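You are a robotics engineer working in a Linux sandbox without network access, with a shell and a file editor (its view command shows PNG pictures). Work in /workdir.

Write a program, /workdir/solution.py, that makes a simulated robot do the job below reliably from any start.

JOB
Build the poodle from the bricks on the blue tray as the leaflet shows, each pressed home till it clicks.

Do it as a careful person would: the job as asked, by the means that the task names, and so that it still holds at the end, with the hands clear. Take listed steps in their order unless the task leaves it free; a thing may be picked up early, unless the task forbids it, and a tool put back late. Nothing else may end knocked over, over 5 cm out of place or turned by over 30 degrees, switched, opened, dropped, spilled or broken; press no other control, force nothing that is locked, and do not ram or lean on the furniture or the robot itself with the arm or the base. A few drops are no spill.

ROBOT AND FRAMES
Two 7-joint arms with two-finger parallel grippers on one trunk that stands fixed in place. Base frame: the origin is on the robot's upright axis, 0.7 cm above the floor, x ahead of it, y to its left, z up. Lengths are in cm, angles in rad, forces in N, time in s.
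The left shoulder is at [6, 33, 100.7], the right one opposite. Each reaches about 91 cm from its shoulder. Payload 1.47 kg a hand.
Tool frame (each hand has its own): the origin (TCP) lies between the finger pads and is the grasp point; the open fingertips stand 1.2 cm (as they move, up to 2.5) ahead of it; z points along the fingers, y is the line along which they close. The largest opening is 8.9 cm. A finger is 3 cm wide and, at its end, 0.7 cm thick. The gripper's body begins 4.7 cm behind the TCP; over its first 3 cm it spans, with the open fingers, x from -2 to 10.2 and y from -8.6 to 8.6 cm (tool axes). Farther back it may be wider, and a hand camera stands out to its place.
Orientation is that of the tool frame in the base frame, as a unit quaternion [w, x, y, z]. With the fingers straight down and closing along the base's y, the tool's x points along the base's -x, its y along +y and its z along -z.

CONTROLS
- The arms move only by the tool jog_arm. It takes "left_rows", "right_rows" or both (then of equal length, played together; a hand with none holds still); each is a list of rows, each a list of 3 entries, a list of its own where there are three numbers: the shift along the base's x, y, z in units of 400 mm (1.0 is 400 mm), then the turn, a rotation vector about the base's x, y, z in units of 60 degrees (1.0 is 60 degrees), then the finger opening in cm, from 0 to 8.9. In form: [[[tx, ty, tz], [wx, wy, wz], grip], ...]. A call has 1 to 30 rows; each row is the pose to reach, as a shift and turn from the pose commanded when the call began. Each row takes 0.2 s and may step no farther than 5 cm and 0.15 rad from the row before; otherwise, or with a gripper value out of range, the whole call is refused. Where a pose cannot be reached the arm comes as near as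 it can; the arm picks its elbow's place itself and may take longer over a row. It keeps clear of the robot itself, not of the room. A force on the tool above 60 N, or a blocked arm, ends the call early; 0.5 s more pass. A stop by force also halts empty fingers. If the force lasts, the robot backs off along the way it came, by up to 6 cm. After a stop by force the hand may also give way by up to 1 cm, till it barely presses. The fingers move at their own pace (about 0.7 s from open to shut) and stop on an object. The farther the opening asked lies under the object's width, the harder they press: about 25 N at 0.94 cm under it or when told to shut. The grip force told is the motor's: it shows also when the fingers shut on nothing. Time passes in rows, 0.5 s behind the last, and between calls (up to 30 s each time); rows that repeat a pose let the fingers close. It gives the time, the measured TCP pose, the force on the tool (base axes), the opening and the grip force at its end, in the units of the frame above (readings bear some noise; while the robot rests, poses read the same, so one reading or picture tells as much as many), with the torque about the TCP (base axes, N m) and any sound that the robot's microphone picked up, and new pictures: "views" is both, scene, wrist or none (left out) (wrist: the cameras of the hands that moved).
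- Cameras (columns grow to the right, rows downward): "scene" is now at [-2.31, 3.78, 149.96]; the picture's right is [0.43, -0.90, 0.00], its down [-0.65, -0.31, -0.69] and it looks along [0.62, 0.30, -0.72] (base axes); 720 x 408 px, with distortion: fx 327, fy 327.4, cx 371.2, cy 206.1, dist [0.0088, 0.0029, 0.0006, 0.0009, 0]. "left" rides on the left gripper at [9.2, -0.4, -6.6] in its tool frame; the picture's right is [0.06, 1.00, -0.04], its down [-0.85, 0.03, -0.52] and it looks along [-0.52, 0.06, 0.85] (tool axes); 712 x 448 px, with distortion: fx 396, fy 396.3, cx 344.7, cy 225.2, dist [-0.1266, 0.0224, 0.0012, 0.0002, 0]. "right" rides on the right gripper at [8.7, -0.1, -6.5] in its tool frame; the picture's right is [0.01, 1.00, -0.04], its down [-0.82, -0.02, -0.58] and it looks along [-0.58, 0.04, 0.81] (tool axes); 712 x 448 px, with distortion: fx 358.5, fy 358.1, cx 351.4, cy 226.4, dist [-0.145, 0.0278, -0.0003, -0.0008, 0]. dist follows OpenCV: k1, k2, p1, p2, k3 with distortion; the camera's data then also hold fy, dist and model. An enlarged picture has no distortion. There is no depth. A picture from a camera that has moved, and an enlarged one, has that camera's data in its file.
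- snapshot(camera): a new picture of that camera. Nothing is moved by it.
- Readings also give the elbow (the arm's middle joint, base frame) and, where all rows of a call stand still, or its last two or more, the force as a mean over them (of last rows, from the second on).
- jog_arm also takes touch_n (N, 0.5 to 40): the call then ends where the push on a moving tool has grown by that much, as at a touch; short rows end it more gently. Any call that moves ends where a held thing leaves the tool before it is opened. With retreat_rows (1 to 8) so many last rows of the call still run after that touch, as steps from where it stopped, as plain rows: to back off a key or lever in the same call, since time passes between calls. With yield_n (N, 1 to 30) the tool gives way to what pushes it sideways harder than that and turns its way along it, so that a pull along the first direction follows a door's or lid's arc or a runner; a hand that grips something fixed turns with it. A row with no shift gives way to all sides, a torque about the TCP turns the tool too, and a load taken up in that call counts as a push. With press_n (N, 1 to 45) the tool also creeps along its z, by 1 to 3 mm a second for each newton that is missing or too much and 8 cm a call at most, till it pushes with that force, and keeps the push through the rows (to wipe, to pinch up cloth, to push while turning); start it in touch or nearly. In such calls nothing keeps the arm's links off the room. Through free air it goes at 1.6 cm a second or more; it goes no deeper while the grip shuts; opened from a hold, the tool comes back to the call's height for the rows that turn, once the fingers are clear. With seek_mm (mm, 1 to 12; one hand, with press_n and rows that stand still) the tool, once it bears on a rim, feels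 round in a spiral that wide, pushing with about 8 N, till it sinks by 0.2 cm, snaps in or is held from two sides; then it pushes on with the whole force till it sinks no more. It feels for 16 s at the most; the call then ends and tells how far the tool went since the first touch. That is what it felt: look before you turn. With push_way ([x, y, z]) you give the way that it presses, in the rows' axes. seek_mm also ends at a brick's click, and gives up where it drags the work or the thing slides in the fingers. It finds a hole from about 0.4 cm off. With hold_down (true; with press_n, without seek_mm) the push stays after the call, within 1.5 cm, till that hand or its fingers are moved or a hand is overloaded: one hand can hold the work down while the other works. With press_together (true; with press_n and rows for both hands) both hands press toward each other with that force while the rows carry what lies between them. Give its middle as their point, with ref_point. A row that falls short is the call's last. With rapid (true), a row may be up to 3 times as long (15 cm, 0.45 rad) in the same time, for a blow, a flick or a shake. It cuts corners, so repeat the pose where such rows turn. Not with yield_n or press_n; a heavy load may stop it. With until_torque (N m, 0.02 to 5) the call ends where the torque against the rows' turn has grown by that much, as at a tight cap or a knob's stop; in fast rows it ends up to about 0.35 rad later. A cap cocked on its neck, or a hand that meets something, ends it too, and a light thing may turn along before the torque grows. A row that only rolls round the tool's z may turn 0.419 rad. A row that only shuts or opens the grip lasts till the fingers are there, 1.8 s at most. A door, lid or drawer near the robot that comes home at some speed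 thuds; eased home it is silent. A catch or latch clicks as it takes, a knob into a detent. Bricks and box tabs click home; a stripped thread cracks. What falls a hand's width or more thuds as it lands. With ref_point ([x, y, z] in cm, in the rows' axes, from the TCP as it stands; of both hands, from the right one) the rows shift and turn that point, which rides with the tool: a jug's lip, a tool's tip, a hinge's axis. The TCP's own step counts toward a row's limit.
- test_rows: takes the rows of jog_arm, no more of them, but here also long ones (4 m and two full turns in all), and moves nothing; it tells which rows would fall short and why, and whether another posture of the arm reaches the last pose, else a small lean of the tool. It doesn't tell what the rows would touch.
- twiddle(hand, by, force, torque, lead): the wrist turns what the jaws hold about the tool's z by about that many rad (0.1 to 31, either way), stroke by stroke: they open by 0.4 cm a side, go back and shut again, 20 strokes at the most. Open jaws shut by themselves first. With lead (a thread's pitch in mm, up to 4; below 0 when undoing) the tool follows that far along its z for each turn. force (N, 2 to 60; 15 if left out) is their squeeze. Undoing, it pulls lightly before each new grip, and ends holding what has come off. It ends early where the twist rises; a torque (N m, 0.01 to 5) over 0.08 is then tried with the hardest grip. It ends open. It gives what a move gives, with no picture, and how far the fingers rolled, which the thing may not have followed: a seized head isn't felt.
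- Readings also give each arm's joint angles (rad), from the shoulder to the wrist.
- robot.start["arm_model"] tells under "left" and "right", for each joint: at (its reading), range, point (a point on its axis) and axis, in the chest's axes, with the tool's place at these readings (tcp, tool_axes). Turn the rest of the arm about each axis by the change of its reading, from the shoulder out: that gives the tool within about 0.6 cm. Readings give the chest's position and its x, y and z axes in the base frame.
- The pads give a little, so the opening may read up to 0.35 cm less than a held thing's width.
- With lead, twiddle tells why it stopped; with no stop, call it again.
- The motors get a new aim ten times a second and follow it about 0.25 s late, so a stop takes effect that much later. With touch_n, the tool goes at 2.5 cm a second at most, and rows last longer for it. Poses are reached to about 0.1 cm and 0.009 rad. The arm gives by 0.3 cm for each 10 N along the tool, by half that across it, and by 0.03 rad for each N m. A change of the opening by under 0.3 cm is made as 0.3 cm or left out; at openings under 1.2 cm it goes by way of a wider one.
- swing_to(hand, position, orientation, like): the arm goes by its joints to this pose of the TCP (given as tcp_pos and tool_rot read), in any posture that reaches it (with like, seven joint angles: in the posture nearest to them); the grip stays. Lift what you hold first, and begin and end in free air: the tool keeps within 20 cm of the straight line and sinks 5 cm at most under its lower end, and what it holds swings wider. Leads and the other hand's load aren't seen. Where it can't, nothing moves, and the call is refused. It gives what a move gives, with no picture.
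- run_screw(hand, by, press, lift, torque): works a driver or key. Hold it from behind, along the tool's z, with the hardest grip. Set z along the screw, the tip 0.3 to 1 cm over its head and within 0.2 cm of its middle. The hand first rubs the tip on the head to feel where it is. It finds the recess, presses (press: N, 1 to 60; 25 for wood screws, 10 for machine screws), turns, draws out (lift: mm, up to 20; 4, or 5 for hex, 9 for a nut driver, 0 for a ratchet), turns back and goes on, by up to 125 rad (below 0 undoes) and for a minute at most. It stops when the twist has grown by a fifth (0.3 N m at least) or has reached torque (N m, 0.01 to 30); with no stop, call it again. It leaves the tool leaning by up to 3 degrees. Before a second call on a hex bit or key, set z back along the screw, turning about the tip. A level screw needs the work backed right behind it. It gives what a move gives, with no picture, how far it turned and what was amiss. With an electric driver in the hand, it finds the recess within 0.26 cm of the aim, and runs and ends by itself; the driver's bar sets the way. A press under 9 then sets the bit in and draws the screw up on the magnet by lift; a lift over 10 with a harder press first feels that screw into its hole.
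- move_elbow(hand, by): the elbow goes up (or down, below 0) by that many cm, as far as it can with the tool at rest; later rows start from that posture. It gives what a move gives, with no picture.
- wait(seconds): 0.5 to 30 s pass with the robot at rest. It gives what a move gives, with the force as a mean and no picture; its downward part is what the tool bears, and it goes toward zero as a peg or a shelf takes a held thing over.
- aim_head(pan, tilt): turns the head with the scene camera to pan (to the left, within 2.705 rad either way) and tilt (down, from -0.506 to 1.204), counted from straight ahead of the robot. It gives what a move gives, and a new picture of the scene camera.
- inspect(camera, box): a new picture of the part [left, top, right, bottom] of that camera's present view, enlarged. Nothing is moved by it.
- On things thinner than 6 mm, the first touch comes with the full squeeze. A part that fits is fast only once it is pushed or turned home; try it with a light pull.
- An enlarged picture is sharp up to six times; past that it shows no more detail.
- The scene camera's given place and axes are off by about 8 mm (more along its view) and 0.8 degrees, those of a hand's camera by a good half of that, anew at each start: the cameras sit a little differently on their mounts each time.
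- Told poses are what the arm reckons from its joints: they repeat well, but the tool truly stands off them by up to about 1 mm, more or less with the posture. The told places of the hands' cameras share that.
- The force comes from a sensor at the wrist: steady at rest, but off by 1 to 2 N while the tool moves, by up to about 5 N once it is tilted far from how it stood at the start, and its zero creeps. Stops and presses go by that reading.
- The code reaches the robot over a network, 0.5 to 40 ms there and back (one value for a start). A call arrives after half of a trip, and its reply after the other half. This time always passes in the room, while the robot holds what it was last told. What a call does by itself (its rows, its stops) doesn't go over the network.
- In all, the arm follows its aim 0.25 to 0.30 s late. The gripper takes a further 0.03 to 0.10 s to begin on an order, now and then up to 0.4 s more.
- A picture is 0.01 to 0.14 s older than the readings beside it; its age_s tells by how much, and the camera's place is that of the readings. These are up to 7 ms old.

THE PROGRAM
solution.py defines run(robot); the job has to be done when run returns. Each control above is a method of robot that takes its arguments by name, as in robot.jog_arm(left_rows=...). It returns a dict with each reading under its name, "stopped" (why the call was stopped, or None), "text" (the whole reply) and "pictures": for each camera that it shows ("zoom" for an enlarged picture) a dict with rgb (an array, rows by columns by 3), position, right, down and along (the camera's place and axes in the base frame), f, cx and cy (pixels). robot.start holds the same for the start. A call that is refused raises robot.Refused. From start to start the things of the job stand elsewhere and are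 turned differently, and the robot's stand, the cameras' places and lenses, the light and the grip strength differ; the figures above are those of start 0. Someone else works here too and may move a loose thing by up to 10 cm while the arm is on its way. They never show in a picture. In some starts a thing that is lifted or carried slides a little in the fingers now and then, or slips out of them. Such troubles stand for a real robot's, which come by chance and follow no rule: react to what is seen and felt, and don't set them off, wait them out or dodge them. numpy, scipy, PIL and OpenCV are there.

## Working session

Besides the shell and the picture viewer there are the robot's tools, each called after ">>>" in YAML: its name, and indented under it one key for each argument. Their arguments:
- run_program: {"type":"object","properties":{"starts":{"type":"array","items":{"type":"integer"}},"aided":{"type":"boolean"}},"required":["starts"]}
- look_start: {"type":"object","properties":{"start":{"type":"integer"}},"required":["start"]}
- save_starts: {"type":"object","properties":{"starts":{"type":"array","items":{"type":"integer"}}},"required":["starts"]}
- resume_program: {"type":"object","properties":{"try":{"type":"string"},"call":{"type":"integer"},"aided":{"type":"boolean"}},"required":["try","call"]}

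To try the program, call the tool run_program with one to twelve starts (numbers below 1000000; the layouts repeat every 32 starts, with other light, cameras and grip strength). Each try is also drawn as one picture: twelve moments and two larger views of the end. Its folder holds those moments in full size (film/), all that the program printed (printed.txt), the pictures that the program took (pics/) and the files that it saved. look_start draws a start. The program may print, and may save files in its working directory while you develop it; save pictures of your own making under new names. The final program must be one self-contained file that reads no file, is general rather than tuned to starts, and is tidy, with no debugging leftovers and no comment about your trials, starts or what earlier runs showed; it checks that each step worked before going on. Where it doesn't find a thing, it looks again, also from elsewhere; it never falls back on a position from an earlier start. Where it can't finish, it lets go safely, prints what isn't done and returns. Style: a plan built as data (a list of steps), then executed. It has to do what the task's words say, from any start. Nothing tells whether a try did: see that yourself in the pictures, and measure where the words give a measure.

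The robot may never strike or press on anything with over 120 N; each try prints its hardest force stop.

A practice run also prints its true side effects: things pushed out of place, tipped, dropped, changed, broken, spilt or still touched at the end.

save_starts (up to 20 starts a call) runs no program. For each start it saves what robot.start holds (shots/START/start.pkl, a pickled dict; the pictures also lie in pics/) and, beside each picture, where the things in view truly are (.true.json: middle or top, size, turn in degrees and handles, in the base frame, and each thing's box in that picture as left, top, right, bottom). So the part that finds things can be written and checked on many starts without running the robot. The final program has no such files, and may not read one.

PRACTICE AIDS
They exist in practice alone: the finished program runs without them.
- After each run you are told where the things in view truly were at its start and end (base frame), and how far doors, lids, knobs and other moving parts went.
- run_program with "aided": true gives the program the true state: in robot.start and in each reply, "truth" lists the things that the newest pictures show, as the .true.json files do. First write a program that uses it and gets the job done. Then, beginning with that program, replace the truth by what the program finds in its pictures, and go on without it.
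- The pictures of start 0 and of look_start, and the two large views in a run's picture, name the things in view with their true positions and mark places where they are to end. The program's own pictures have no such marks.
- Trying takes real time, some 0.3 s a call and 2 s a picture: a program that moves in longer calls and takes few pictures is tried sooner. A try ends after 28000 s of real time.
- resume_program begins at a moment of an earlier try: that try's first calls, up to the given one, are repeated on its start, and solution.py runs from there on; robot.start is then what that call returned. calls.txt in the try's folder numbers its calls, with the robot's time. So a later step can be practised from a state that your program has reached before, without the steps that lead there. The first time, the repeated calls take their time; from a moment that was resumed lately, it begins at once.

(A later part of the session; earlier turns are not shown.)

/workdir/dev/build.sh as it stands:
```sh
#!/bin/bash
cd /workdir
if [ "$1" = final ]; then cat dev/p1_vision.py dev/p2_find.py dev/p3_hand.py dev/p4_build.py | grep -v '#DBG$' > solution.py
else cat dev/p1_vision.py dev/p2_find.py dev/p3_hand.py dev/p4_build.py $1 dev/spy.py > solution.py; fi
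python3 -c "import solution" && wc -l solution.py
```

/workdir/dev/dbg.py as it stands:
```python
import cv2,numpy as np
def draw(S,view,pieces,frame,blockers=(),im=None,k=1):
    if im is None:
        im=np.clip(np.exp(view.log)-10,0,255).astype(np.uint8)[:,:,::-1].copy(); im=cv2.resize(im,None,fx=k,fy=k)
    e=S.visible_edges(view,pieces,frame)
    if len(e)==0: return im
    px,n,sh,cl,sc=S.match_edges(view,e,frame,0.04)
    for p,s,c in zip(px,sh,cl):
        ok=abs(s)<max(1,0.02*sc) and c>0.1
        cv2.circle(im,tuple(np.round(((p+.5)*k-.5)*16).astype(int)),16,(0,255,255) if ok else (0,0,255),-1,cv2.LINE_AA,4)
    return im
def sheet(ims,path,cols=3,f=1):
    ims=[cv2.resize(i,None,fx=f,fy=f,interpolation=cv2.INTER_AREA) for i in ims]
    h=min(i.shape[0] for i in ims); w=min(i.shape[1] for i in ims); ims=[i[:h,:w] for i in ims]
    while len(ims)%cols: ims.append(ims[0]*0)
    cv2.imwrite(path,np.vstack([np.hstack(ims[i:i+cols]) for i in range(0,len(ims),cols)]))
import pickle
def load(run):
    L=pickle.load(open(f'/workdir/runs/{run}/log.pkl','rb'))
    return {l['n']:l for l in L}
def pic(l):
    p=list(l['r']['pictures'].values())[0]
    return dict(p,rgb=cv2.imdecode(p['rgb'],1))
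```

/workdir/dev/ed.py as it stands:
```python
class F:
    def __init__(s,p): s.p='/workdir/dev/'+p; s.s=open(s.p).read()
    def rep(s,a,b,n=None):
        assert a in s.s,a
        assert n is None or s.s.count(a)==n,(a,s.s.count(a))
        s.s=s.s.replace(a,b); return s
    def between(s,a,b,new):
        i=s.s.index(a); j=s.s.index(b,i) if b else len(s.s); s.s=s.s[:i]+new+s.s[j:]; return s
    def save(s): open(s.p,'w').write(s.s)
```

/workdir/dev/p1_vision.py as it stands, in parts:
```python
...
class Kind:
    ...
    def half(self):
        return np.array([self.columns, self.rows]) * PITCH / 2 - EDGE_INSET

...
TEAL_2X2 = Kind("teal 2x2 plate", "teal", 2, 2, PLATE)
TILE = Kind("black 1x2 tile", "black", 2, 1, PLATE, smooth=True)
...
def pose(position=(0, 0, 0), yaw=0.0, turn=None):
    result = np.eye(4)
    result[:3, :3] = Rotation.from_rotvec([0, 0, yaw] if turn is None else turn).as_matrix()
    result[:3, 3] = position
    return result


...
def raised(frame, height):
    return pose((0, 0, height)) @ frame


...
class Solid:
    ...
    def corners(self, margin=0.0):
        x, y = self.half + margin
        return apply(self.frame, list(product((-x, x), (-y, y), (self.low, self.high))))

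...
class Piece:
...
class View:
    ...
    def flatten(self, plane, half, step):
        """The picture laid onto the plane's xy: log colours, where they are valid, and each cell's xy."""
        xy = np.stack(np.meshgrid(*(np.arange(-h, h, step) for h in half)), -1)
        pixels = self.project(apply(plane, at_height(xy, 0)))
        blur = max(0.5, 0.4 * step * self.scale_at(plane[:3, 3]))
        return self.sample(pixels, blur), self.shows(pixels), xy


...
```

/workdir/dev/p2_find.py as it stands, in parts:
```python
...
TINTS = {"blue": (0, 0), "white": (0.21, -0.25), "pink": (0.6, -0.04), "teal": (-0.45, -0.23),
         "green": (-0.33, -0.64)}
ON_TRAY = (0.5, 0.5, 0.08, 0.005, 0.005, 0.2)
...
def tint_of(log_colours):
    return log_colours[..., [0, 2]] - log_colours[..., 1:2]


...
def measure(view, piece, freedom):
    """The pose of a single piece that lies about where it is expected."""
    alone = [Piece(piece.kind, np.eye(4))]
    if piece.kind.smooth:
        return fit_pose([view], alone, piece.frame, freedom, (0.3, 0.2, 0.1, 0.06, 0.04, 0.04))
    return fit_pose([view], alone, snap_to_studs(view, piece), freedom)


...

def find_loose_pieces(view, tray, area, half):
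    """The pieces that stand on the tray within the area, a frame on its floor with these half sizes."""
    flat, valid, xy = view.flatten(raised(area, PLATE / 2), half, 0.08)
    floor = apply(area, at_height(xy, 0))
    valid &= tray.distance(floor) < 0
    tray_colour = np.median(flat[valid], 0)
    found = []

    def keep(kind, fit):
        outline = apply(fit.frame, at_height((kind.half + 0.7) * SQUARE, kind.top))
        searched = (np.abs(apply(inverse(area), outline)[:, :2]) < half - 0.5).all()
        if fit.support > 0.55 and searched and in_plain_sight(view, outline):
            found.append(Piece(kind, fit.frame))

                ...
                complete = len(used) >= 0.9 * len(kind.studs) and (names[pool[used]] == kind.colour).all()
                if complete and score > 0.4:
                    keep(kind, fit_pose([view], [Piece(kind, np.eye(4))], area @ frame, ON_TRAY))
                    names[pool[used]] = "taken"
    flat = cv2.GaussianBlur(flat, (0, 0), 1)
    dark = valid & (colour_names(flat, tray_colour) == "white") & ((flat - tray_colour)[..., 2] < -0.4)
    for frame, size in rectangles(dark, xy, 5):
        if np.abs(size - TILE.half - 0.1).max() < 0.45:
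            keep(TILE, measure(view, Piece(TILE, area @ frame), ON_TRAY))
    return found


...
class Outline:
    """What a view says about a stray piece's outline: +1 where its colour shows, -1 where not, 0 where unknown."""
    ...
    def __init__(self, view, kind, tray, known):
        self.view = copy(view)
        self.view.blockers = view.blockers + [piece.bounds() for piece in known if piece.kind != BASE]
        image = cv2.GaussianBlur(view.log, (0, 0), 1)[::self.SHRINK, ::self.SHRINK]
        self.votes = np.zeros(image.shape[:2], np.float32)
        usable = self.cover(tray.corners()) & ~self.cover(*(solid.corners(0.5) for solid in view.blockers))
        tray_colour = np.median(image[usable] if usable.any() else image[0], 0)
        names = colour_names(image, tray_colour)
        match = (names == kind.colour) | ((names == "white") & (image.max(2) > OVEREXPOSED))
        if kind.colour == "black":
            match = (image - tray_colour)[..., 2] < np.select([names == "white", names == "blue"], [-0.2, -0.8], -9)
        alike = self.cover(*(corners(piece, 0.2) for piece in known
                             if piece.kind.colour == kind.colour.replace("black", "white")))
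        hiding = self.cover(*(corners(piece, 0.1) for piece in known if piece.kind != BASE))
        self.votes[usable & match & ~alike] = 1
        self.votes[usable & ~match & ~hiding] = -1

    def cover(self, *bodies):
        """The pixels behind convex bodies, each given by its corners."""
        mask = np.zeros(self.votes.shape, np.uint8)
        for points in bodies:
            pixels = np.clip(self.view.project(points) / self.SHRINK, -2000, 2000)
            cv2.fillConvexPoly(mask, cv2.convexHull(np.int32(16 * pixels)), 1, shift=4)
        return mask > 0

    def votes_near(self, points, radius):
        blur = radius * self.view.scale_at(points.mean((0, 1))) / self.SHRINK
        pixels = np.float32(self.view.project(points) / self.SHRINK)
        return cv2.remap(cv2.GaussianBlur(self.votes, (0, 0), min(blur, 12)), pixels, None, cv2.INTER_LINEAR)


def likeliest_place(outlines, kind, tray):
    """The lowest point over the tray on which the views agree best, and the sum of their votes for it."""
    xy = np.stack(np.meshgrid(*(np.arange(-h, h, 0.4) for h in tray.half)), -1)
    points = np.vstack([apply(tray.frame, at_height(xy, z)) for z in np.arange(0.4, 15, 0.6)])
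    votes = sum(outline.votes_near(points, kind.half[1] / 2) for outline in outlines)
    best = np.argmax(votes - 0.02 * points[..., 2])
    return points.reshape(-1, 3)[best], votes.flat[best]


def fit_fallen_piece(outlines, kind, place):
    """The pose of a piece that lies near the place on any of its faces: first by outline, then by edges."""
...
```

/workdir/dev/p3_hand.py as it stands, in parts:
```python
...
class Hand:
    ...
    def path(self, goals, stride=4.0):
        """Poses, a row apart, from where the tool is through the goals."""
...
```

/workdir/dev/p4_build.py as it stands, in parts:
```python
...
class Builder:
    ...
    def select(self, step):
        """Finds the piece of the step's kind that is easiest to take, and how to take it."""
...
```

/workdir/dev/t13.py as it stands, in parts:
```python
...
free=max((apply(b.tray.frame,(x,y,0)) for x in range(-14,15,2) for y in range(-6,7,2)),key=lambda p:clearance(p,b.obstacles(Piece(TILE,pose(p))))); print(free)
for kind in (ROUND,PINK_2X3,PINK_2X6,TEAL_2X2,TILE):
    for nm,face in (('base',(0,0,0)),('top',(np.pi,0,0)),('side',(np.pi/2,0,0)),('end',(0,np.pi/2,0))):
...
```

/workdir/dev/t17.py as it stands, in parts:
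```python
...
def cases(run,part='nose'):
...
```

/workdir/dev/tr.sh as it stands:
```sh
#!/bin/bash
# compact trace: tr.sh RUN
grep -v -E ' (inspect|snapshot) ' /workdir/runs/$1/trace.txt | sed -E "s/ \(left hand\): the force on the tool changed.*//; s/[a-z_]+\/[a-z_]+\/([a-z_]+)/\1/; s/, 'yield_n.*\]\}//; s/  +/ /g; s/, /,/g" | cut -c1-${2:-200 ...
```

View /workdir/dev/b.png

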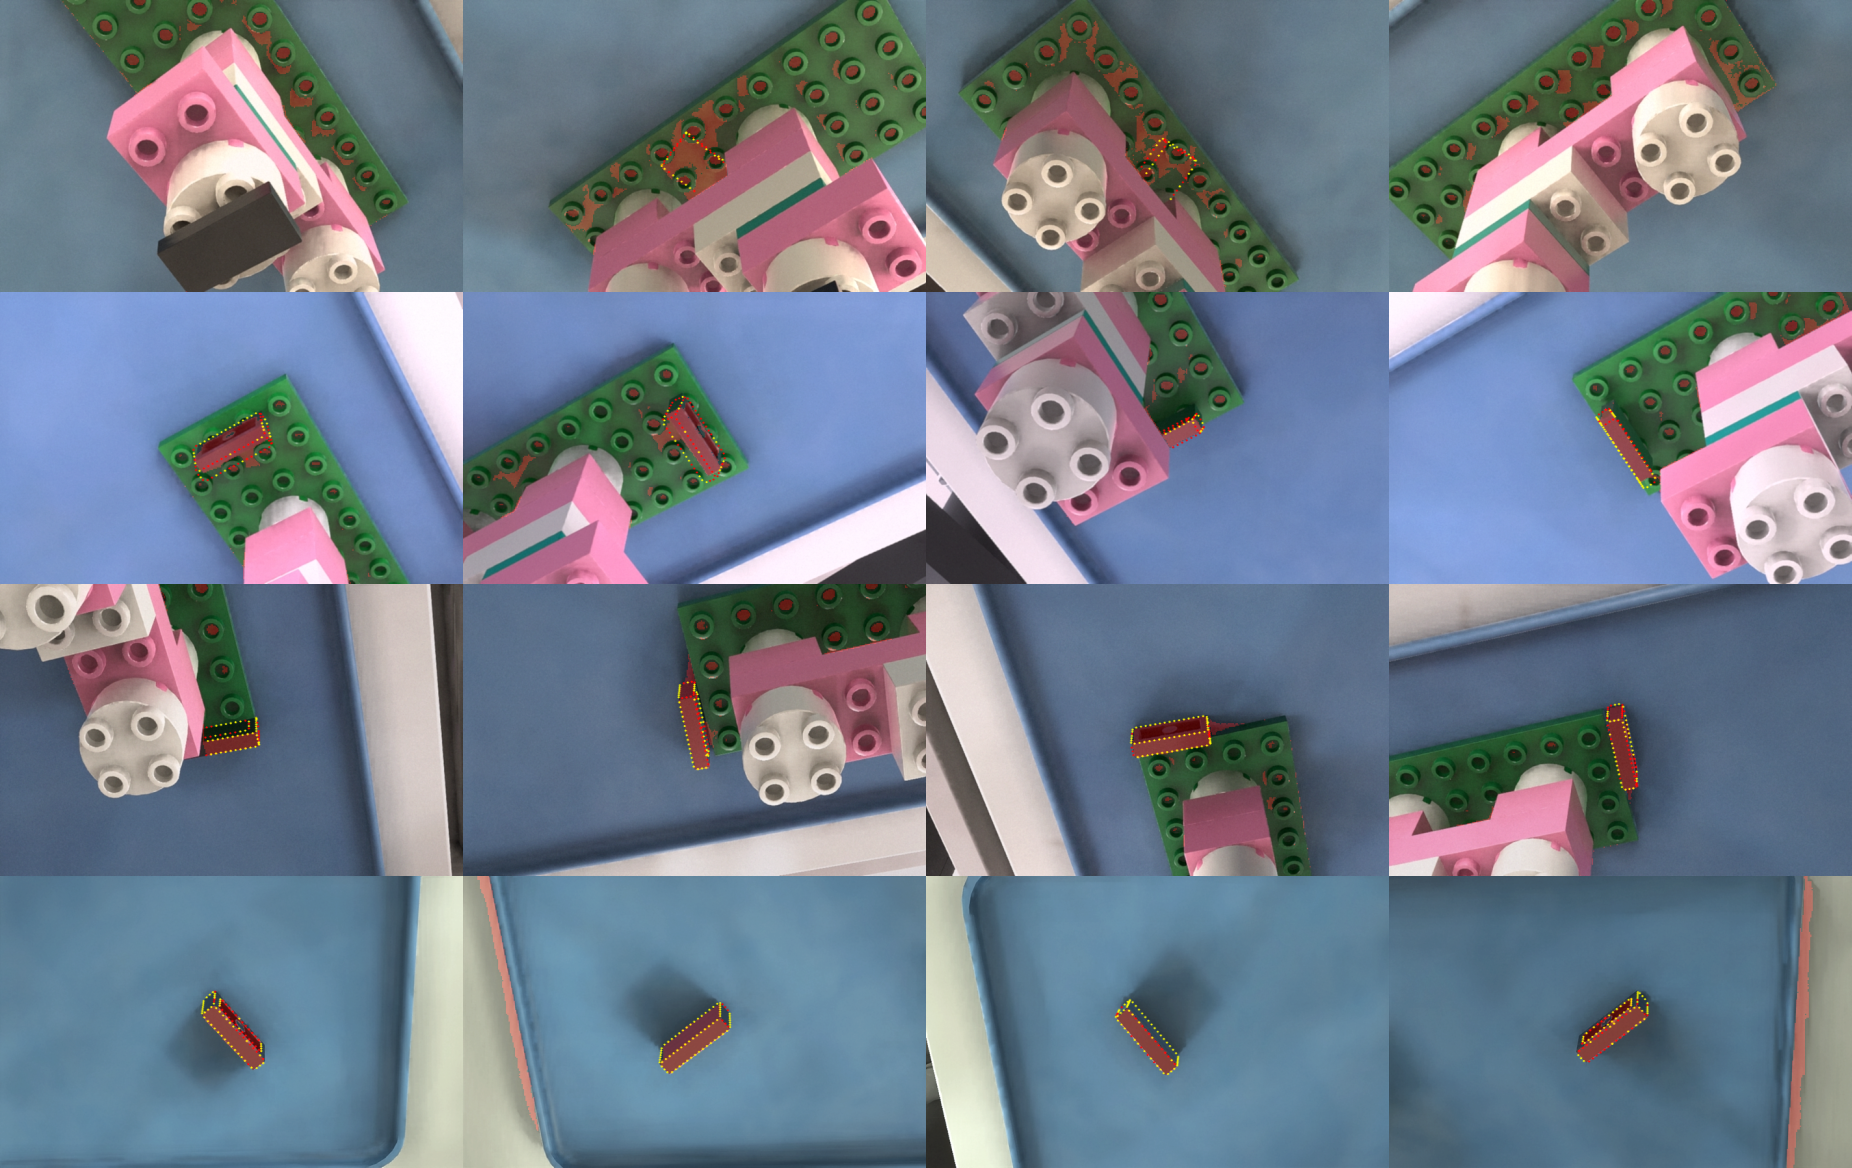

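```bash
cd /workdir; cat > dev/t18.py <<'E'
from t17 import *
for run in ['019_start102','019_start107','019_start113','019_start114','019_start109','019_start111','019_start106','019_start100','019_start108']:
    try: far,near,tray,known=next(cases(run))
    except StopIteration: continue
    B=[Outline(v,TILE,tray,known) for v in near]; place,_=likeliest_place(B,TILE,tray)
    if '102' in run: tile=Piece(TILE,pose((40.9,17.2,103.4),np.radians(174)))
    else: tile=Piece(TILE,fit_fallen_piece(B,TILE,place).frame)
    T=[];G=[];W=[]
    for o in B:
        im=cv2.GaussianBlur(o.view.log,(0,0),1)[::2,::2]; d=im-np.median(im[o.cover(tray.corners())],0); d=np.dstack([tint_of(d),d[...,2]])
        t=o.cover(corners(tile,-0.1)); big=o.cover(corners(tile,0.3)); others=o.cover(*(corners(p,.2) for p in known[1:]))
        T.append(d[t&(~others|('102' in run))]); G.append(d[o.cover(corners(known[0],-.3))&~big&~others]); W.append(d[o.cover(*(p.hull for p in known if p.kind.colour=='white'))&~big])
    print(run,tile.middle)
    for n,v in zip('TGW',(T,G,W)):
        v=np.vstack(v)
        if len(v): print('  ',n,*np.percentile(v,[2,15,50,85,98],axis=0).T)
E
cd dev; python3 t18.py
```

```text
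019_start102 [ 40.9   17.2  103.72]
   T [0.13 0.21 0.22 0.23 0.26] [-0.2  -0.19 -0.18 -0.17 -0.07] [-0.92 -0.85 -0.82 -0.78 -0.61]
   G [-0.71 -0.31 -0.18 -0.06  0.12] [-0.83 -0.6  -0.48 -0.4  -0.28] [-1.58 -1.04 -0.76 -0.53 -0.37]
   W [-0.15  0.15  0.24  0.61  0.7 ] [-0.31 -0.2  -0.14  0.08  0.13] [-0.57 -0.17  0.11  0.42  0.6 ]
019_start107 [41.78 17.2  91.96]
   T [-0.68 -0.19  0.17  0.25  0.35] [-0.85 -0.52 -0.21 -0.18 -0.1 ] [-1.85 -1.31 -0.89 -0.73 -0.54]
   G [-1.15 -0.58 -0.3  -0.13  0.06] [-1.08 -0.83 -0.69 -0.56 -0.43] [-1.82 -1.36 -1.05 -0.88 -0.7 ]
   W [-0.53  0.21  0.25  0.65  0.69] [-0.32 -0.25 -0.23 -0.04 -0.  ] [-0.71 -0.39 -0.06  0.13  0.23]
019_start113 [49.53 22.04 91.31]
   T [-0.51 -0.1   0.2   0.25  0.33] [-0.66 -0.28 -0.21 -0.06  0.02] [-2.15 -1.4  -0.93 -0.7  -0.5 ]
   G [-1.14 -0.6  -0.35 -0.18  0.04] [-0.94 -0.77 -0.66 -0.57 -0.44] [-1.77 -1.35 -1.04 -0.84 -0.65]
   W [0.03 0.21 0.24 0.67 0.75] [-0.42 -0.28 -0.24 -0.02  0.02] [-0.69 -0.26  0.13  0.38  0.55]
019_start114 [43.32 34.16 92.17]
   T [-0.02  0.01  0.23  0.27  0.28] [-0.26 -0.25 -0.21  0.03  0.06] [-1.8  -0.87 -0.82 -0.64 -0.38]
019_start109 [ 42.04  25.27 102.25]
   T [0.13 0.14 0.23 0.24 0.24] [-0.27 -0.26 -0.25 -0.2  -0.13] [-0.92 -0.89 -0.81 -0.18  0.03]
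   G [-0.73 -0.42 -0.29 -0.19 -0.07] [-0.98 -0.81 -0.69 -0.59 -0.48] [-1.63 -1.2  -0.9  -0.68 -0.37]
   W [-0.09  0.16  0.25  0.67  0.77] [-0.37 -0.33 -0.27 -0.04  0.08] [-0.9  -0.28  0.04  0.26  0.42]
019_start111 [ 45.76  23.09 101.2 ]
   T [0.13 0.14 0.19 0.22 0.23] [-0.26 -0.24 -0.22 -0.19 -0.12] [-2.12 -1.28 -0.83 -0.56 -0.44]
   G [-0.88 -0.51 -0.35 -0.18  0.  ] [-0.98 -0.78 -0.68 -0.54 -0.43] [-1.82 -1.33 -1.05 -0.84 -0.62]
   W [-0.11  0.13  0.22  0.5   0.59] [-0.27 -0.23 -0.19  0.01  0.1 ] [-0.62 -0.26  0.11  0.38  0.55]
019_start106 [39.06 46.35 91.33]
   T [0.14 0.18 0.18 0.19 0.2 ] [-0.27 -0.26 -0.25 -0.24 -0.18] [-0.35 -0.3  -0.21 -0.11 -0.  ]
019_start100 [51.05 36.17 91.28]
   T [-0.16  0.13  0.19  0.2   0.21] [-0.46 -0.2  -0.18 -0.17 -0.06] [-1.35 -0.77 -0.7  -0.64 -0.61]
   G [-0.91 -0.42 -0.19 -0.05  0.1 ] [-1.1  -0.77 -0.58 -0.49 -0.34] [-1.86 -1.17 -0.86 -0.7  -0.52]
   W [0.04 0.17 0.21 0.55 0.6 ] [-0.34 -0.23 -0.19 -0.05 -0.03] [-0.6  -0.31  0.15  0.41  0.53]
019_start108 [51.91 29.54 90.17]
   T [-0.07  0.14  0.2   0.21  0.22] [-0.36 -0.21 -0.2  -0.18 -0.06] [-1.43 -1.   -0.89 -0.86 -0.79]
   G [-1.03 -0.48 -0.23 -0.07  0.09] [-0.79 -0.64 -0.52 -0.45 -0.33] [-1.55 -1.08 -0.78 -0.61 -0.45]
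   W [0.05 0.19 0.22 0.54 0.61] [-0.34 -0.25 -0.22 -0.08 -0.06] [-0.74 -0.39 -0.03  0.24  0.42]
```

```bash
cd /workdir; python3 - <<'E'
import sys; sys.path.insert(0,'dev')
from ed import F
f=F('p2_find.py')
f.rep('''            match = (image - tray_colour)[..., 2] < np.select([names == "white", names == "blue"], [-0.2, -0.8], -9)
        alike = self.cover(*(corners(piece, 0.2) for piece in known
                             if piece.kind.colour == kind.colour.replace("black", "white")))
''','''            grey = tint_of(image - tray_colour)[..., 0] > 0.1
            match = (image - tray_colour)[..., 2] < np.select([grey, names == "blue"], [-0.45, -0.7], -9)
        alike = self.cover(*(corners(piece, 0.2) for piece in known if piece.kind.colour == kind.colour))
''')
f.rep('outline.votes_near(points, kind.half[1] / 2)','outline.votes_near(points, kind.top / 3)')
f.rep('''            keep(TILE, measure(view, Piece(TILE, area @ frame), ON_TRAY))
''','''            fit = measure(view, Piece(TILE, area @ frame), ON_TRAY)
            if shows_smooth_face(view, fit.frame):
                keep(TILE, fit)
''')
f.rep('''def find_loose_pieces(''','''def shows_smooth_face(view, frame):
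    """Whether the tile at that frame has its even top upward, rather than its hollow."""
    return view.flatten(raised(frame, TILE.top), TILE.half - 0.2, 0.1)[0].mean(2).std() < 0.14


def find_loose_pieces(''')
f.save()
E
dev/build.sh; python3 dev/t17.py 019_start102 019_start107 019_start113 019_start114 019_start100 019_start108; cat dev/t11.py | head -40
```

```text
1656 solution.py
019_start102 coarse [ 41.73  17.02 103.05] 3.9746394
  close [41.51 21.03 95.85] 2.2718377
   [41.68 20.28 97.29] z [-0.26  0.05  0.96] 0.2911392405063291 79
019_start107 coarse [42.71 26.74 97.08] 3.012185
  close [42.41 17.07 91.68] 2.2101169
   [41.67 17.05 92.14] z [-0.14 -0.98 -0.1 ] 0.40714285714285714 280
019_start113 coarse [48.66 22.33 92.15] 3.3654666
  close [50.23 22.02 91.55] 2.4080024
   [49.53 22.05 91.31] z [ 0.22  0.98 -0.  ] 0.6677852348993288 298
019_start114 coarse [43.56 34.32 91.74] 5.613145
  close [43.53 33.92 92.34] 3.1676877
   [43.32 34.16 92.17] z [0.83 0.56 0.01] 0.715625 320
019_start100 coarse [51.11 36.5  91.04] 6.654515
  close [50.71 36.51 91.04] 3.7895625
   [51.05 36.17 91.28] z [0.15 0.41 0.9 ] 0.8267148014440433 277
019_start108 coarse [52.57 29.73 89.96] 6.587517
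  close [51.38 29.89 89.96] 3.891565
   [51.91 29.54 90.17] z [0.17 0.39 0.9 ] 0.8054607508532423 293
from cases import *
from solution import *
import solution as S,time
from multiprocessing import Pool
np.set_printoptions(precision=2,suppress=True,linewidth=200)
K={k.name:k for k in (ROUND,PINK_2X2,PINK_2X3,PINK_2X6,WHITE_2X3,TEAL_2X2,TILE)}
C=cases()
def one(i):
    c=C[i]; t0=time.process_time()
    kind=[s for s in PLAN if s.part==c['part']][0].kind
    tray=Solid(c['tray'][0],c['tray'][1],0,0.8)
    known=[Piece(BASE,c['base'])]+[Piece(s.kind,c['base']@s.seat) for s in PLAN[:c['n']]]+[Piece(K[n],f) for n,f in c['loose']]
    if c['n']==4 and c['part']!='body': known.append(Piece(PINK_2X6,raised(c['base']@PLAN[4].seat,.4)))
    V=[View(p,c['corr'],finger_solids(told_camera_pose(p)@inverse(c['mount']),8.9)) for p in c['pics']]
    O=[Outline(v,kind,tray,known) for v in V]
    place,vote=likeliest_place(O,kind,tray)
    tr=min([t for t in c['truth'] if kind.colour in t['name']] or [dict(centre=[0,0,0],tilt=0)],key=lambda t:np.linalg.norm(t['centre']-place))
    F=[(v,f.support,f.frame,(f.support-.45)*f.edges) for f,v in zip(*fit_fallen_piece(O,kind,place))]; m=max(f[0] for f in F)
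    F.sort(key=lambda f:-(f[3]-1000*(f[0]<0.85*m))); f=F[0]; mid=apply(f[2],(0,0,kind.top/2))
    tilt=lambda f:np.degrees(np.arccos(np.clip(f[2][2,2],-1,1)))
    riv=([g for g in F if g[2][:3,2]@f[2][:3,2]<0.7]+[f])[0]
    txt='%2d %-8s vote %.2f perr %.1f | votes %.2f net %4.0f sup %.2f err %s tilt %3.0f true %3.0f | rival %.2f %4.0f %.2f t%3.0f | %.0fs'%(i,c['part'],vote,np.linalg.norm(tr['centre']-place),f[0],f[3],f[1],mid-tr['centre'],tilt(f),tr['tilt'],riv[0],riv[3],riv[1],tilt(riv),time.process_time()-t0)
    j=np.argmax([o.votes[o.cover(apply(f[2],kind.hull))].sum() for o in O]); im=draw(S,V[j],[Piece(kind,np.eye(4))],f[2]); px=V[j].project(mid)
    vm=cv2.cvtColor(cv2.resize(np.uint8(127+120*O[j].votes),im.shape[1::-1]),8)
    return txt,np.hstack([cv2.getRectSubPix(x,(150,150),tuple(np.clip(px,0,440*np.array([1.6,1])))) for x in (im,vm)])
with Pool(2) as P: R=P.map(one,[int(a) for a in sys.argv[1:]] or [i for i in range(len(C)) if i not in (1,8,9)])
for r in R: print(r[0])
sheet([r[1] for r in R],'/workdir/dev/b.png',5,1)
```

View /workdir/dev/b.png

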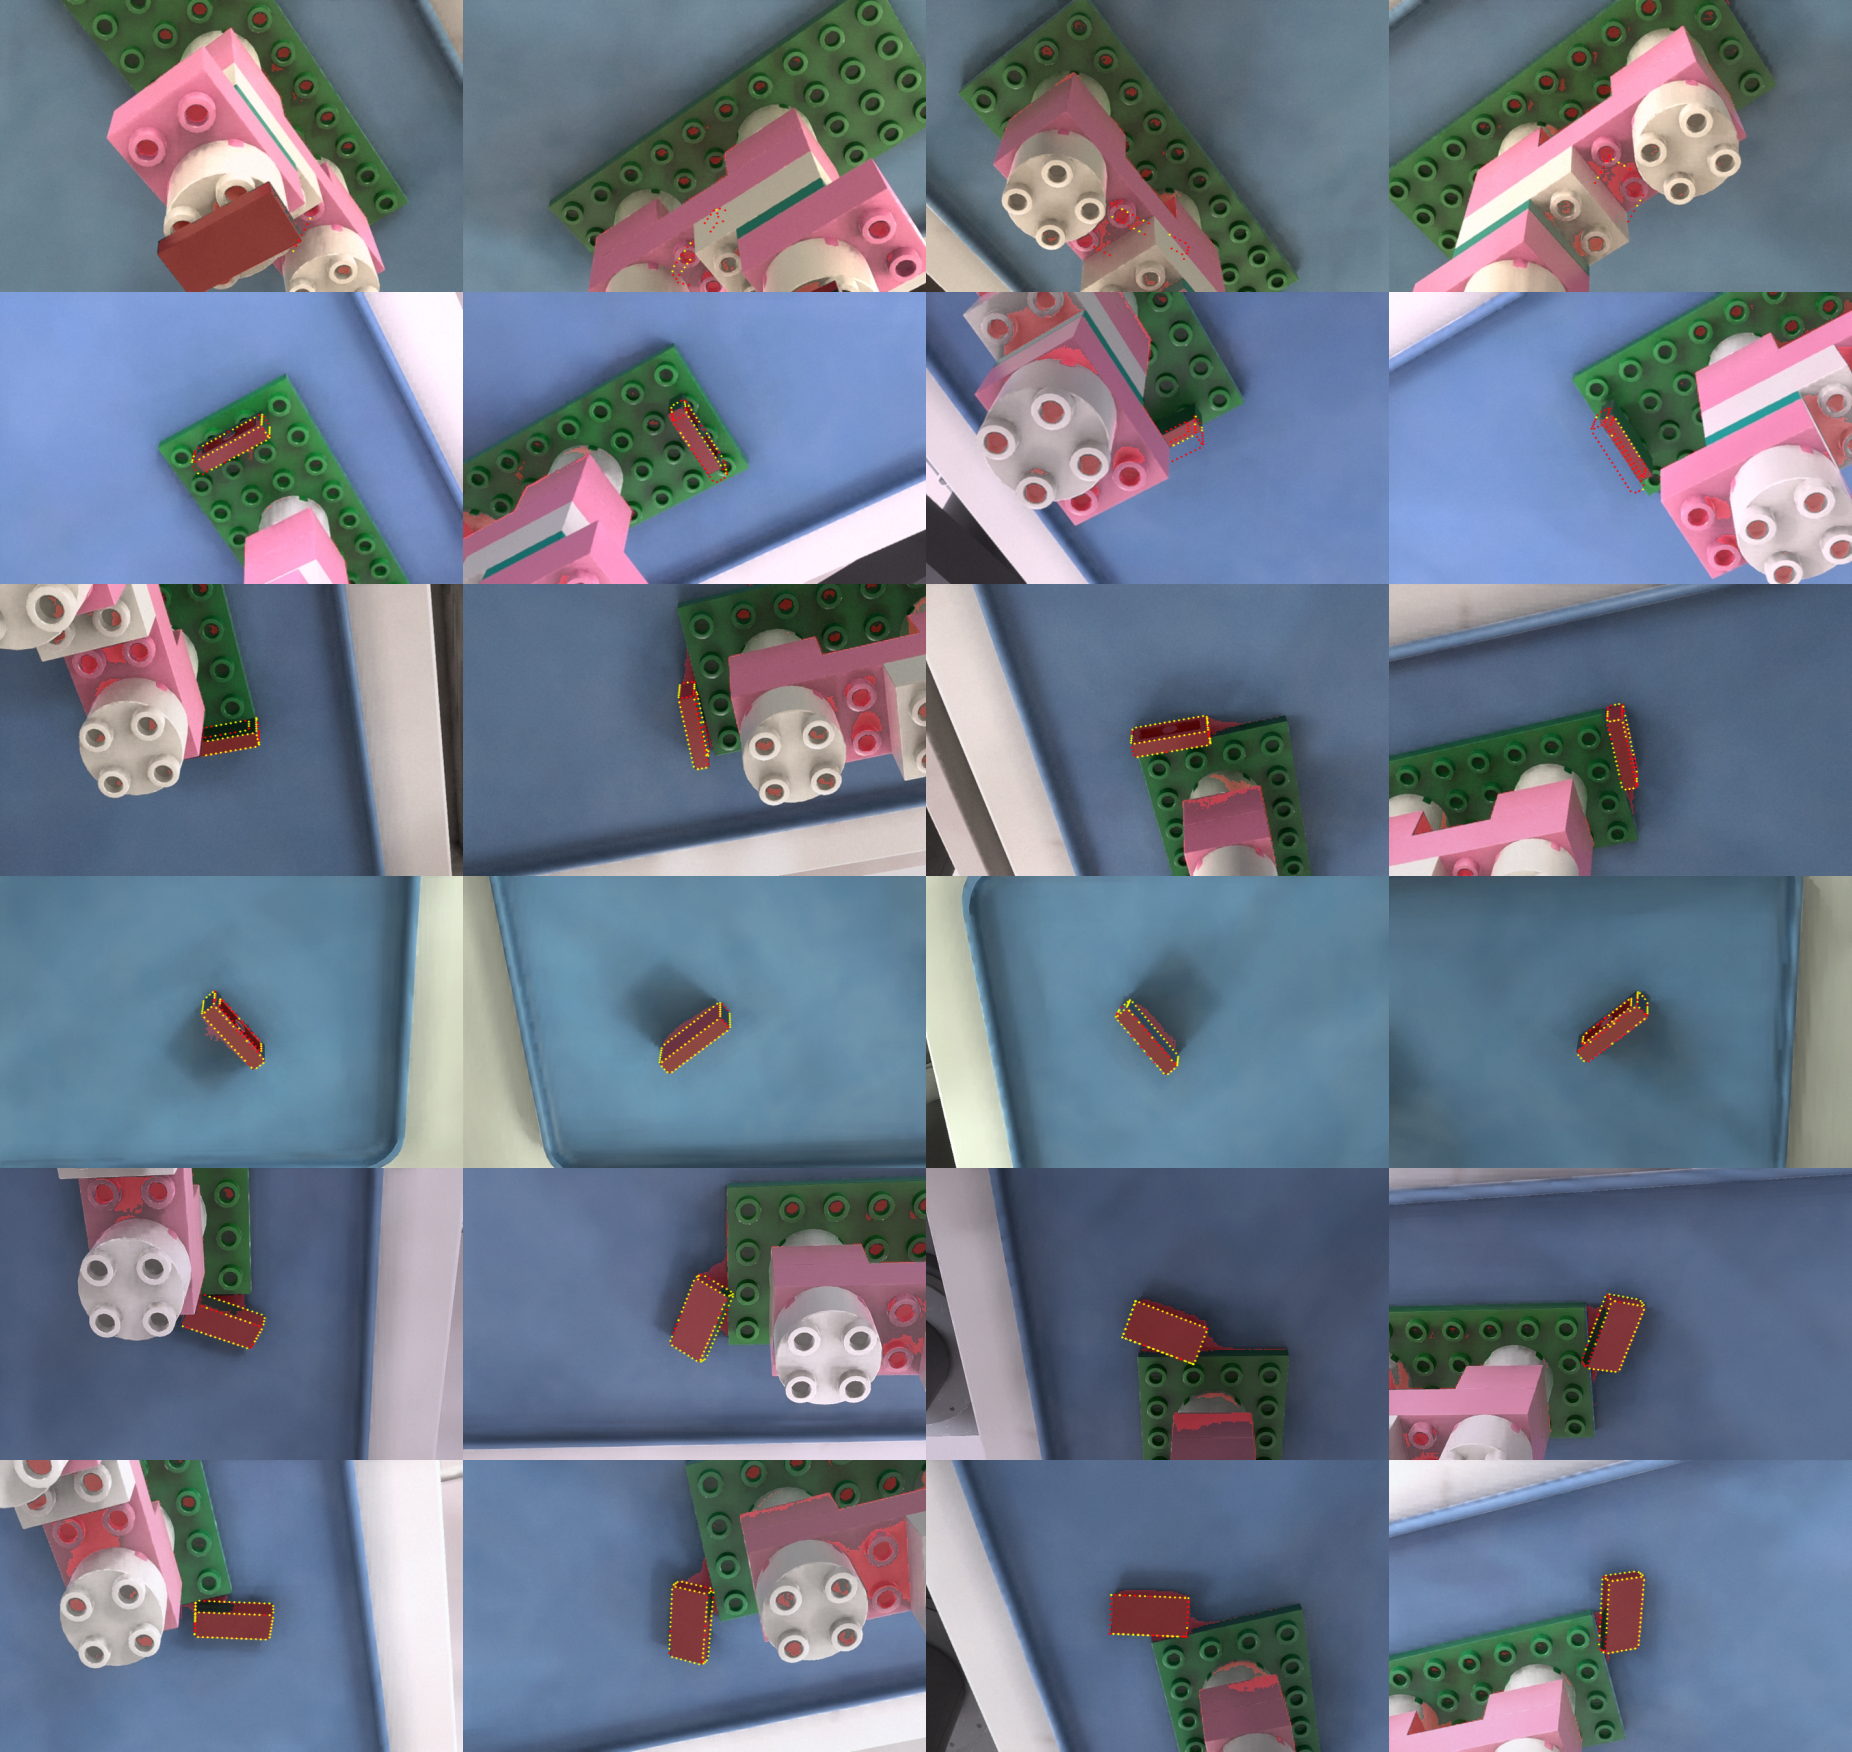

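```bash
cd /workdir; python3 - <<'E'
import sys; sys.path.insert(0,'dev')
from ed import F
f=F('p2_find.py')
f.rep('''            grey = tint_of(image - tray_colour)[..., 0] > 0.1
            match = (image - tray_colour)[..., 2] < np.select([grey, names == "blue"], [-0.45, -0.7], -9)
''','''            grey = np.linalg.norm(tint_of(image - tray_colour) - TINTS["white"], axis=2) < 0.13
            match = (image - tray_colour)[..., 2] < np.select([grey, names == "blue"], [-0.5, -0.8], -9)
''')
f.save()
E
dev/build.sh; python3 dev/t17.py 019_start102 019_start107 019_start113 019_start114 019_start100 019_start108; cd dev; sed -i 's/^for kind in (ROUND,PINK_2X3,PINK_2X6,TEAL_2X2,TILE)/for kind in (TEAL_2X2,TILE)/' t13.py; python3 t13.py; cd ..; for s in 102 107 109 110 111 113 114; do echo $s $(grep -A3 -E 'INJECT (nose|collar)' runs/019_start$s/trace.txt | grep -E '^[0-9]' | cut -c1-45 | tr '\n' '|'); done; sed -n 1,6p runs/019_start109/calls.txt | cut -c1-200
```

```text
1656 solution.py
019_start102 coarse [ 41.75  17.42 103.05] 3.8362322
  close [ 42.13  17.   103.05] 1.4593227
   [ 40.98  17.35 103.41] z [-0.15 -0.02  0.99] 0.8125 48
019_start107 coarse [43.59 24.58 97.68] 2.023745
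  close [42.41 17.07 91.68] 2.021222
   [41.81 17.23 91.56] z [-0.15 -0.99  0.02] 0.3154121863799283 279
019_start113 coarse [49.06 22.25 92.15] 2.376364
  close [49.84 22.1  91.55] 2.0475142
   [49.53 22.04 91.31] z [ 0.22  0.98 -0.  ] 0.6711409395973155 298
019_start114 coarse [43.91 33.5  92.34] 4.3044567
  close [43.53 33.92 92.34] 2.5076208
   [43.32 34.16 92.17] z [0.83 0.56 0.01] 0.715625 320
019_start100 coarse [50.71 36.51 91.04] 6.454315
  close [50.71 36.51 91.04] 3.7967806
   [51.05 36.17 91.28] z [0.15 0.41 0.9 ] 0.8411552346570397 277
019_start108 coarse [52.17 29.78 89.96] 6.242944
  close [52.51 29.33 90.56] 3.7401872
   [51.96 29.54 90.19] z [-0.13 -0.25  0.96] 0.4828767123287671 292
5 [[19.0, 9.0], [-19.0, 12.0], [-11.0, 8.0], [-20.0, 4.0], [-20.0, -12.0]]
[59.63 21.21 89.73]
teal 2x2  base w 3.17 lean 0.0 shift 0.45 depth 0.16 cost 0.63 | set down [54.07 27.18 92.56] lean [-0. -0. -0.] twist 1.24 tilt 0.0 0.74 0.47 7s
teal 2x2  top w 3.17 lean 0.44 shift -0.45 depth 0.05 cost 4.65 | set down [57.04 27.66 92.01] lean [1.1 0.1 0. ] twist 1.22 tilt 1.6 4.71 4.61 6s
teal 2x2  side w 3.17 lean 0.44 shift 0.75 depth 0.16 cost 2.07 | set down [56.98 28.29 92.03] lean [1.1 0.1 0. ] twist 1.21 tilt 0.03 2.28 2.18 4s
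black 1x2 base w 3.17 lean 0.0 shift 0.0 depth 0.1 cost 1.28 | set down [56.82 29.99 92.41] lean [ 0. -0.  0.] twist 1.96 tilt 0.0 0.64 0.39 8s
black 1x2 top w 1.57 lean 0.2 shift -0.45 depth 0.03 cost 7.21 | set down [57.04 27.6  92.06] lean [1.1 0.1 0. ] twist 1.23 tilt 1.84 4.87 4.77 6s
black 1x2 side w 3.17 lean 0.2 shift 0.75 depth 0.03 cost 5.52 | set down [56.99 28.18 92.02] lean [1.1 0.1 0. ] twist 1.21 tilt 0.27 3.61 3.51 5s
black 1x2 end w 1.57 lean 0.44 shift 1.05 depth 0.1 cost 4.62 | set down [56.98 28.34 92.13] lean [1.1 0.1 0. ] twist 1.21 tilt 0.03 5.46 5.36 6s
102 341 484.4 insist/carry_out/put_on d=[0.0, 0|342 None start_afresh/empty_hand/look snapsho|454 642.5 insist/carry_out/put_on d=[0.0, 0|455 None start_afresh/empty_hand/look snapsho|
107 266 341.0 insist/carry_out/put_on d=[0.0, 0|267 None start_afresh/empty_hand/look snapsho|356 474.6 insist/carry_out/put_on d=[0.0, 0|357 None start_afresh/empty_hand/look snapsho|
109 200 260.3 insist/carry_out/put_on d=[0.0, 0|201 None start_afresh/empty_hand/look snapsho|394 574.9 insist/carry_out/put_on d=[0.0, 0|395 None start_afresh/empty_hand/look snapsho|
110 191 249.9 insist/carry_out/put_on d=[0.0, 0|192 None start_afresh/empty_hand/look snapsho|
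111 238 314.2 insist/carry_out/put_on d=[0.0, 0|239 None start_afresh/empty_hand/look snapsho|372 510.0 insist/carry_out/put_on d=[0.0, 0|373 None start_afresh/empty_hand/look snapsho|
113 244 331.2 insist/carry_out/put_on d=[0.0, 0|245 None start_afresh/empty_hand/look snapsho|454 653.0 insist/carry_out/put_on d=[0.0, 0|455 None start_afresh/empty_hand/look snapsho|
114 229 297.9 insist/carry_out/put_on d=[0.0, 0|230 None start_afresh/empty_hand/look snapsho|508 732.8 insist/carry_out/put_on d=[0.0, 0|509 None start_afresh/empty_hand/look snapsho|
1 5.0 s jog_arm
2 5.0 s snapshot
3 5.9 s swing_to
4 5.9 s snapshot
5 7.8 s jog_arm
6 7.8 s snapshot
```

```bash
cd /workdir; dev/tr.sh 019_start110 170 | awk '/INJECT collar/,0' | grep -E '^ #|heard|close_on' | grep -v -E 'scan \[|# model|elbow|=====' | head -60
```

```text
 # INJECT collar 7 9
191 249.9 put_on d=[0.0,0.0,0.0] g=8.9 p [51.61,6.99,105.5] F [0.0,-0.1,-0.5] w 8.88 ['heard: thud']
 # TROUBLE injected drop
 # coarse teal 2x2 plate [53.082,8.156,91.232] 4.6479997634887695
 # close [53.185,8.542,91.232] 2.4790000915527344
 # fallen [52.94,8.241,91.449] tilt 179.28 0.791 494
 # grasp [-0.22,0.0,-1.92,0.0,-154.1,-0.0] cost 3.324 twist -0.6 over -3.314
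236 317.5 close_on {'touch_n': 3} d=[-1.08,0.67,-2.71] g=4.1 p [53.47,7.98,93.86] F [-0.1,0.1,-1.4] w 4.08 
 # stopped short by 0.045
237 318.7 close_on d=[0.0,0.0,0.0] g=0.0 p [53.46,7.94,93.78] F [-0.1,0.1,-0.9] w 3.17 
 # set down [62.987,15.869,93.333] lean [-0.87,-0.493,-0.0] twist -1.296 tilt 1.691 0.161 0.0
 # coarse teal 2x2 plate [65.658,11.831,91.232] 2.631999969482422
 # close [65.762,12.217,91.232] 2.6459999084472656
 # fallen [65.487,11.954,91.416] tilt 179.757 0.843 528
 # grasp [-0.22,0.0,-1.92,-113.2,-113.2,25.5] cost 3.787 twist 1.928 over -14.226
280 394.0 close_on {'touch_n': 3} d=[0.67,-1.09,-2.7] g=4.1 p [65.1,12.46,93.78] F [-0.6,0.3,-0.5] w 4.08 
 # stopped short by -0.002
281 395.0 close_on d=[0.0,0.0,0.0] g=0.0 p [65.1,12.46,93.79] F [-0.7,0.3,-0.2] w 3.17 
 # set down [65.809,15.19,93.132] lean [-0.952,-0.551,-0.0] twist -1.299 tilt 1.601 0.206 0.0
 # coarse teal 2x2 plate [47.056,13.494,97.232] 1.6920000314712524
 # close [47.339,13.004,97.232] 1.4149999618530273
 # coarse teal 2x2 plate [47.056,13.494,97.232] 3.0769999027252197
 # close [47.339,13.004,97.232] 1.8660000562667847
 # fallen [47.939,13.405,97.832] tilt 0.0 0 0
 # TROUBLE no teal 2x2 plate is to be seen on the tray
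 # coarse teal 2x2 plate [47.443,13.39,96.632] 1.5520000457763672
 # close [47.622,12.514,98.432] 1.284999966621399
 # coarse teal 2x2 plate [47.339,13.004,97.232] 2.756999969482422
 # close [47.339,13.004,97.232] 2.1019999980926514
 # fallen [47.673,13.217,98.169] tilt 14.015 0.663 95
 # grasp [-0.01,0.0,-2.72,0.0,0.8,0.0] cost 2.035 twist -1.927 over -24.596
387 565.2 close_on {'touch_n': 3} d=[0.6,-0.16,-2.53] g=4.1 p [47.19,13.37,100.33] F [-0.5,0.3,-0.2] w 4.03 
 # stopped short by 0.036
388 566.2 close_on d=[0.0,0.0,0.0] g=0.0 p [47.15,13.36,100.35] F [-0.7,0.4,0.3] w 3.41 
 # lifted True [47.99,14.91,92.13,-0.1,0.2,-105.4] 0.865
 # TROUBLE the teal 2x2 plate clings to the model
 # seated [-0.38,-0.01,0.0,-0.0,-0.0,-0.0] 0 0.383
 # TROUBLE the piece is not on its seat
 # coarse teal 2x2 plate [46.283,13.7,97.232] 1.6670000553131104
 # close [46.567,13.21,97.232] 1.906000018119812
 # fallen [46.989,13.526,98.099] tilt 19.215 0.931 29
 # grasp [-0.11,0.0,-2.71,9.0,9.0,89.7] cost 2.1 twist 1.21 over -26.011
446 655.0 close_on {'touch_n': 3} d=[0.71,-0.19,-2.7] g=4.1 p [46.46,13.67,100.15] F [-0.8,0.2,0.0] w 4.08 
 # stopped short by -0.059
447 656.0 close_on d=[0.0,0.0,0.0] g=0.0 p [46.46,13.7,100.24] F [-0.9,0.4,1.3] w 3.43 
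 # lifted True [47.55,14.93,92.03,1.4,-1.9,-105.3] 0.856
 # TROUBLE the teal 2x2 plate clings to the model
 # seated [-0.41,-0.01,-0.0,-0.0,0.0,0.0] 0 0.408
 # TROUBLE the piece is not on its seat
 # coarse teal 2x2 plate [46.283,13.7,97.232] 1.649999976158142
 # close [46.18,13.314,97.832] 2.0260000228881836
 # fallen [46.574,13.749,98.734] tilt 164.955 0.848 46
 # grasp [1.59,0.0,-1.82,-112.2,-112.2,27.0] cost 8.977 twist 1.114 over -27.273
503 739.6 close_on {'touch_n': 3} d=[0.36,-1.46,-2.73] g=4.1 p [46.75,15.96,100.11] F [-0.6,1.1,-1.3] w 4.01 
 # stopped short by -0.076
504 740.6 close_on d=[0.0,0.0,0.0] g=0.0 p [46.75,15.97,100.14] F [-0.7,0.9,-0.8] w 3.53 
 # TROUBLE the fingers did not close on the piece
 # coarse teal 2x2 plate [46.283,13.7,96.632] 1.5570000410079956
 # close [46.18,13.314,97.232] 1.9600000381469727
 # fallen [46.319,13.395,98.389] tilt 27.907 0.733 30
```

```bash
cd /workdir; grep -h '# fallen' runs/01[679]_*/trace.txt | awk '{print $NF, $(NF-1)}' | sort -n | head -50 | tr '\n' ';'; echo; grep '# fallen' runs/01[679]_*/trace.txt | awk '$NF<200{print $1}' | sort | uniq -c; cd dev; python3 - <<'E'
from t17 import *
for i,(far,near,tray,known) in enumerate(cases('019_start110','collar')):
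    if i>2: break
    A=[Outline(v,TEAL_2X2,tray,known) for v in far]; print(i,len(A),*likeliest_place(A,TEAL_2X2,tray))
ims=[]
for o in A:
    im=np.clip(np.exp(o.view.log)-10,0,255).astype(np.uint8)[:,:,::-1].copy(); m=cv2.resize(o.votes,im.shape[1::-1],interpolation=0)
    im[...,2]=np.where(m>0,255,im[...,2]); ims.append(im)
sheet(ims,'/workdir/dev/b.png',4,0.6)
E
```

```text
0 0;29 0.931;30 0.733;46 0.848;95 0.663;219 0.489;245 0.792;255 0.765;264 0.708;268 0.739;276 0.841;277 0.83;293 0.833;440 0.884;460 0.739;494 0.791;499 0.792;511 0.8;514 0.704;514 0.854;521 0.829;528 0.47;528 0.644;528 0.678;528 0.686;528 0.716;528 0.716;528 0.716;528 0.725;528 0.729;528 0.742;528 0.746;528 0.748;528 0.752;528 0.756;528 0.759;528 0.763;528 0.765;528 0.767;528 0.773;528 0.78;528 0.784;528 0.79;528 0.797;528 0.799;528 0.803;528 0.803;528 0.809;528 0.809;528 0.811;
      5 runs/019_start110/trace.txt:
0 12 [53.95  8.34 91.83] 7.8526144
1 28 [46.85 12.73 97.23] 6.504377
2 44 [46.85 12.73 97.23] 8.909977
```

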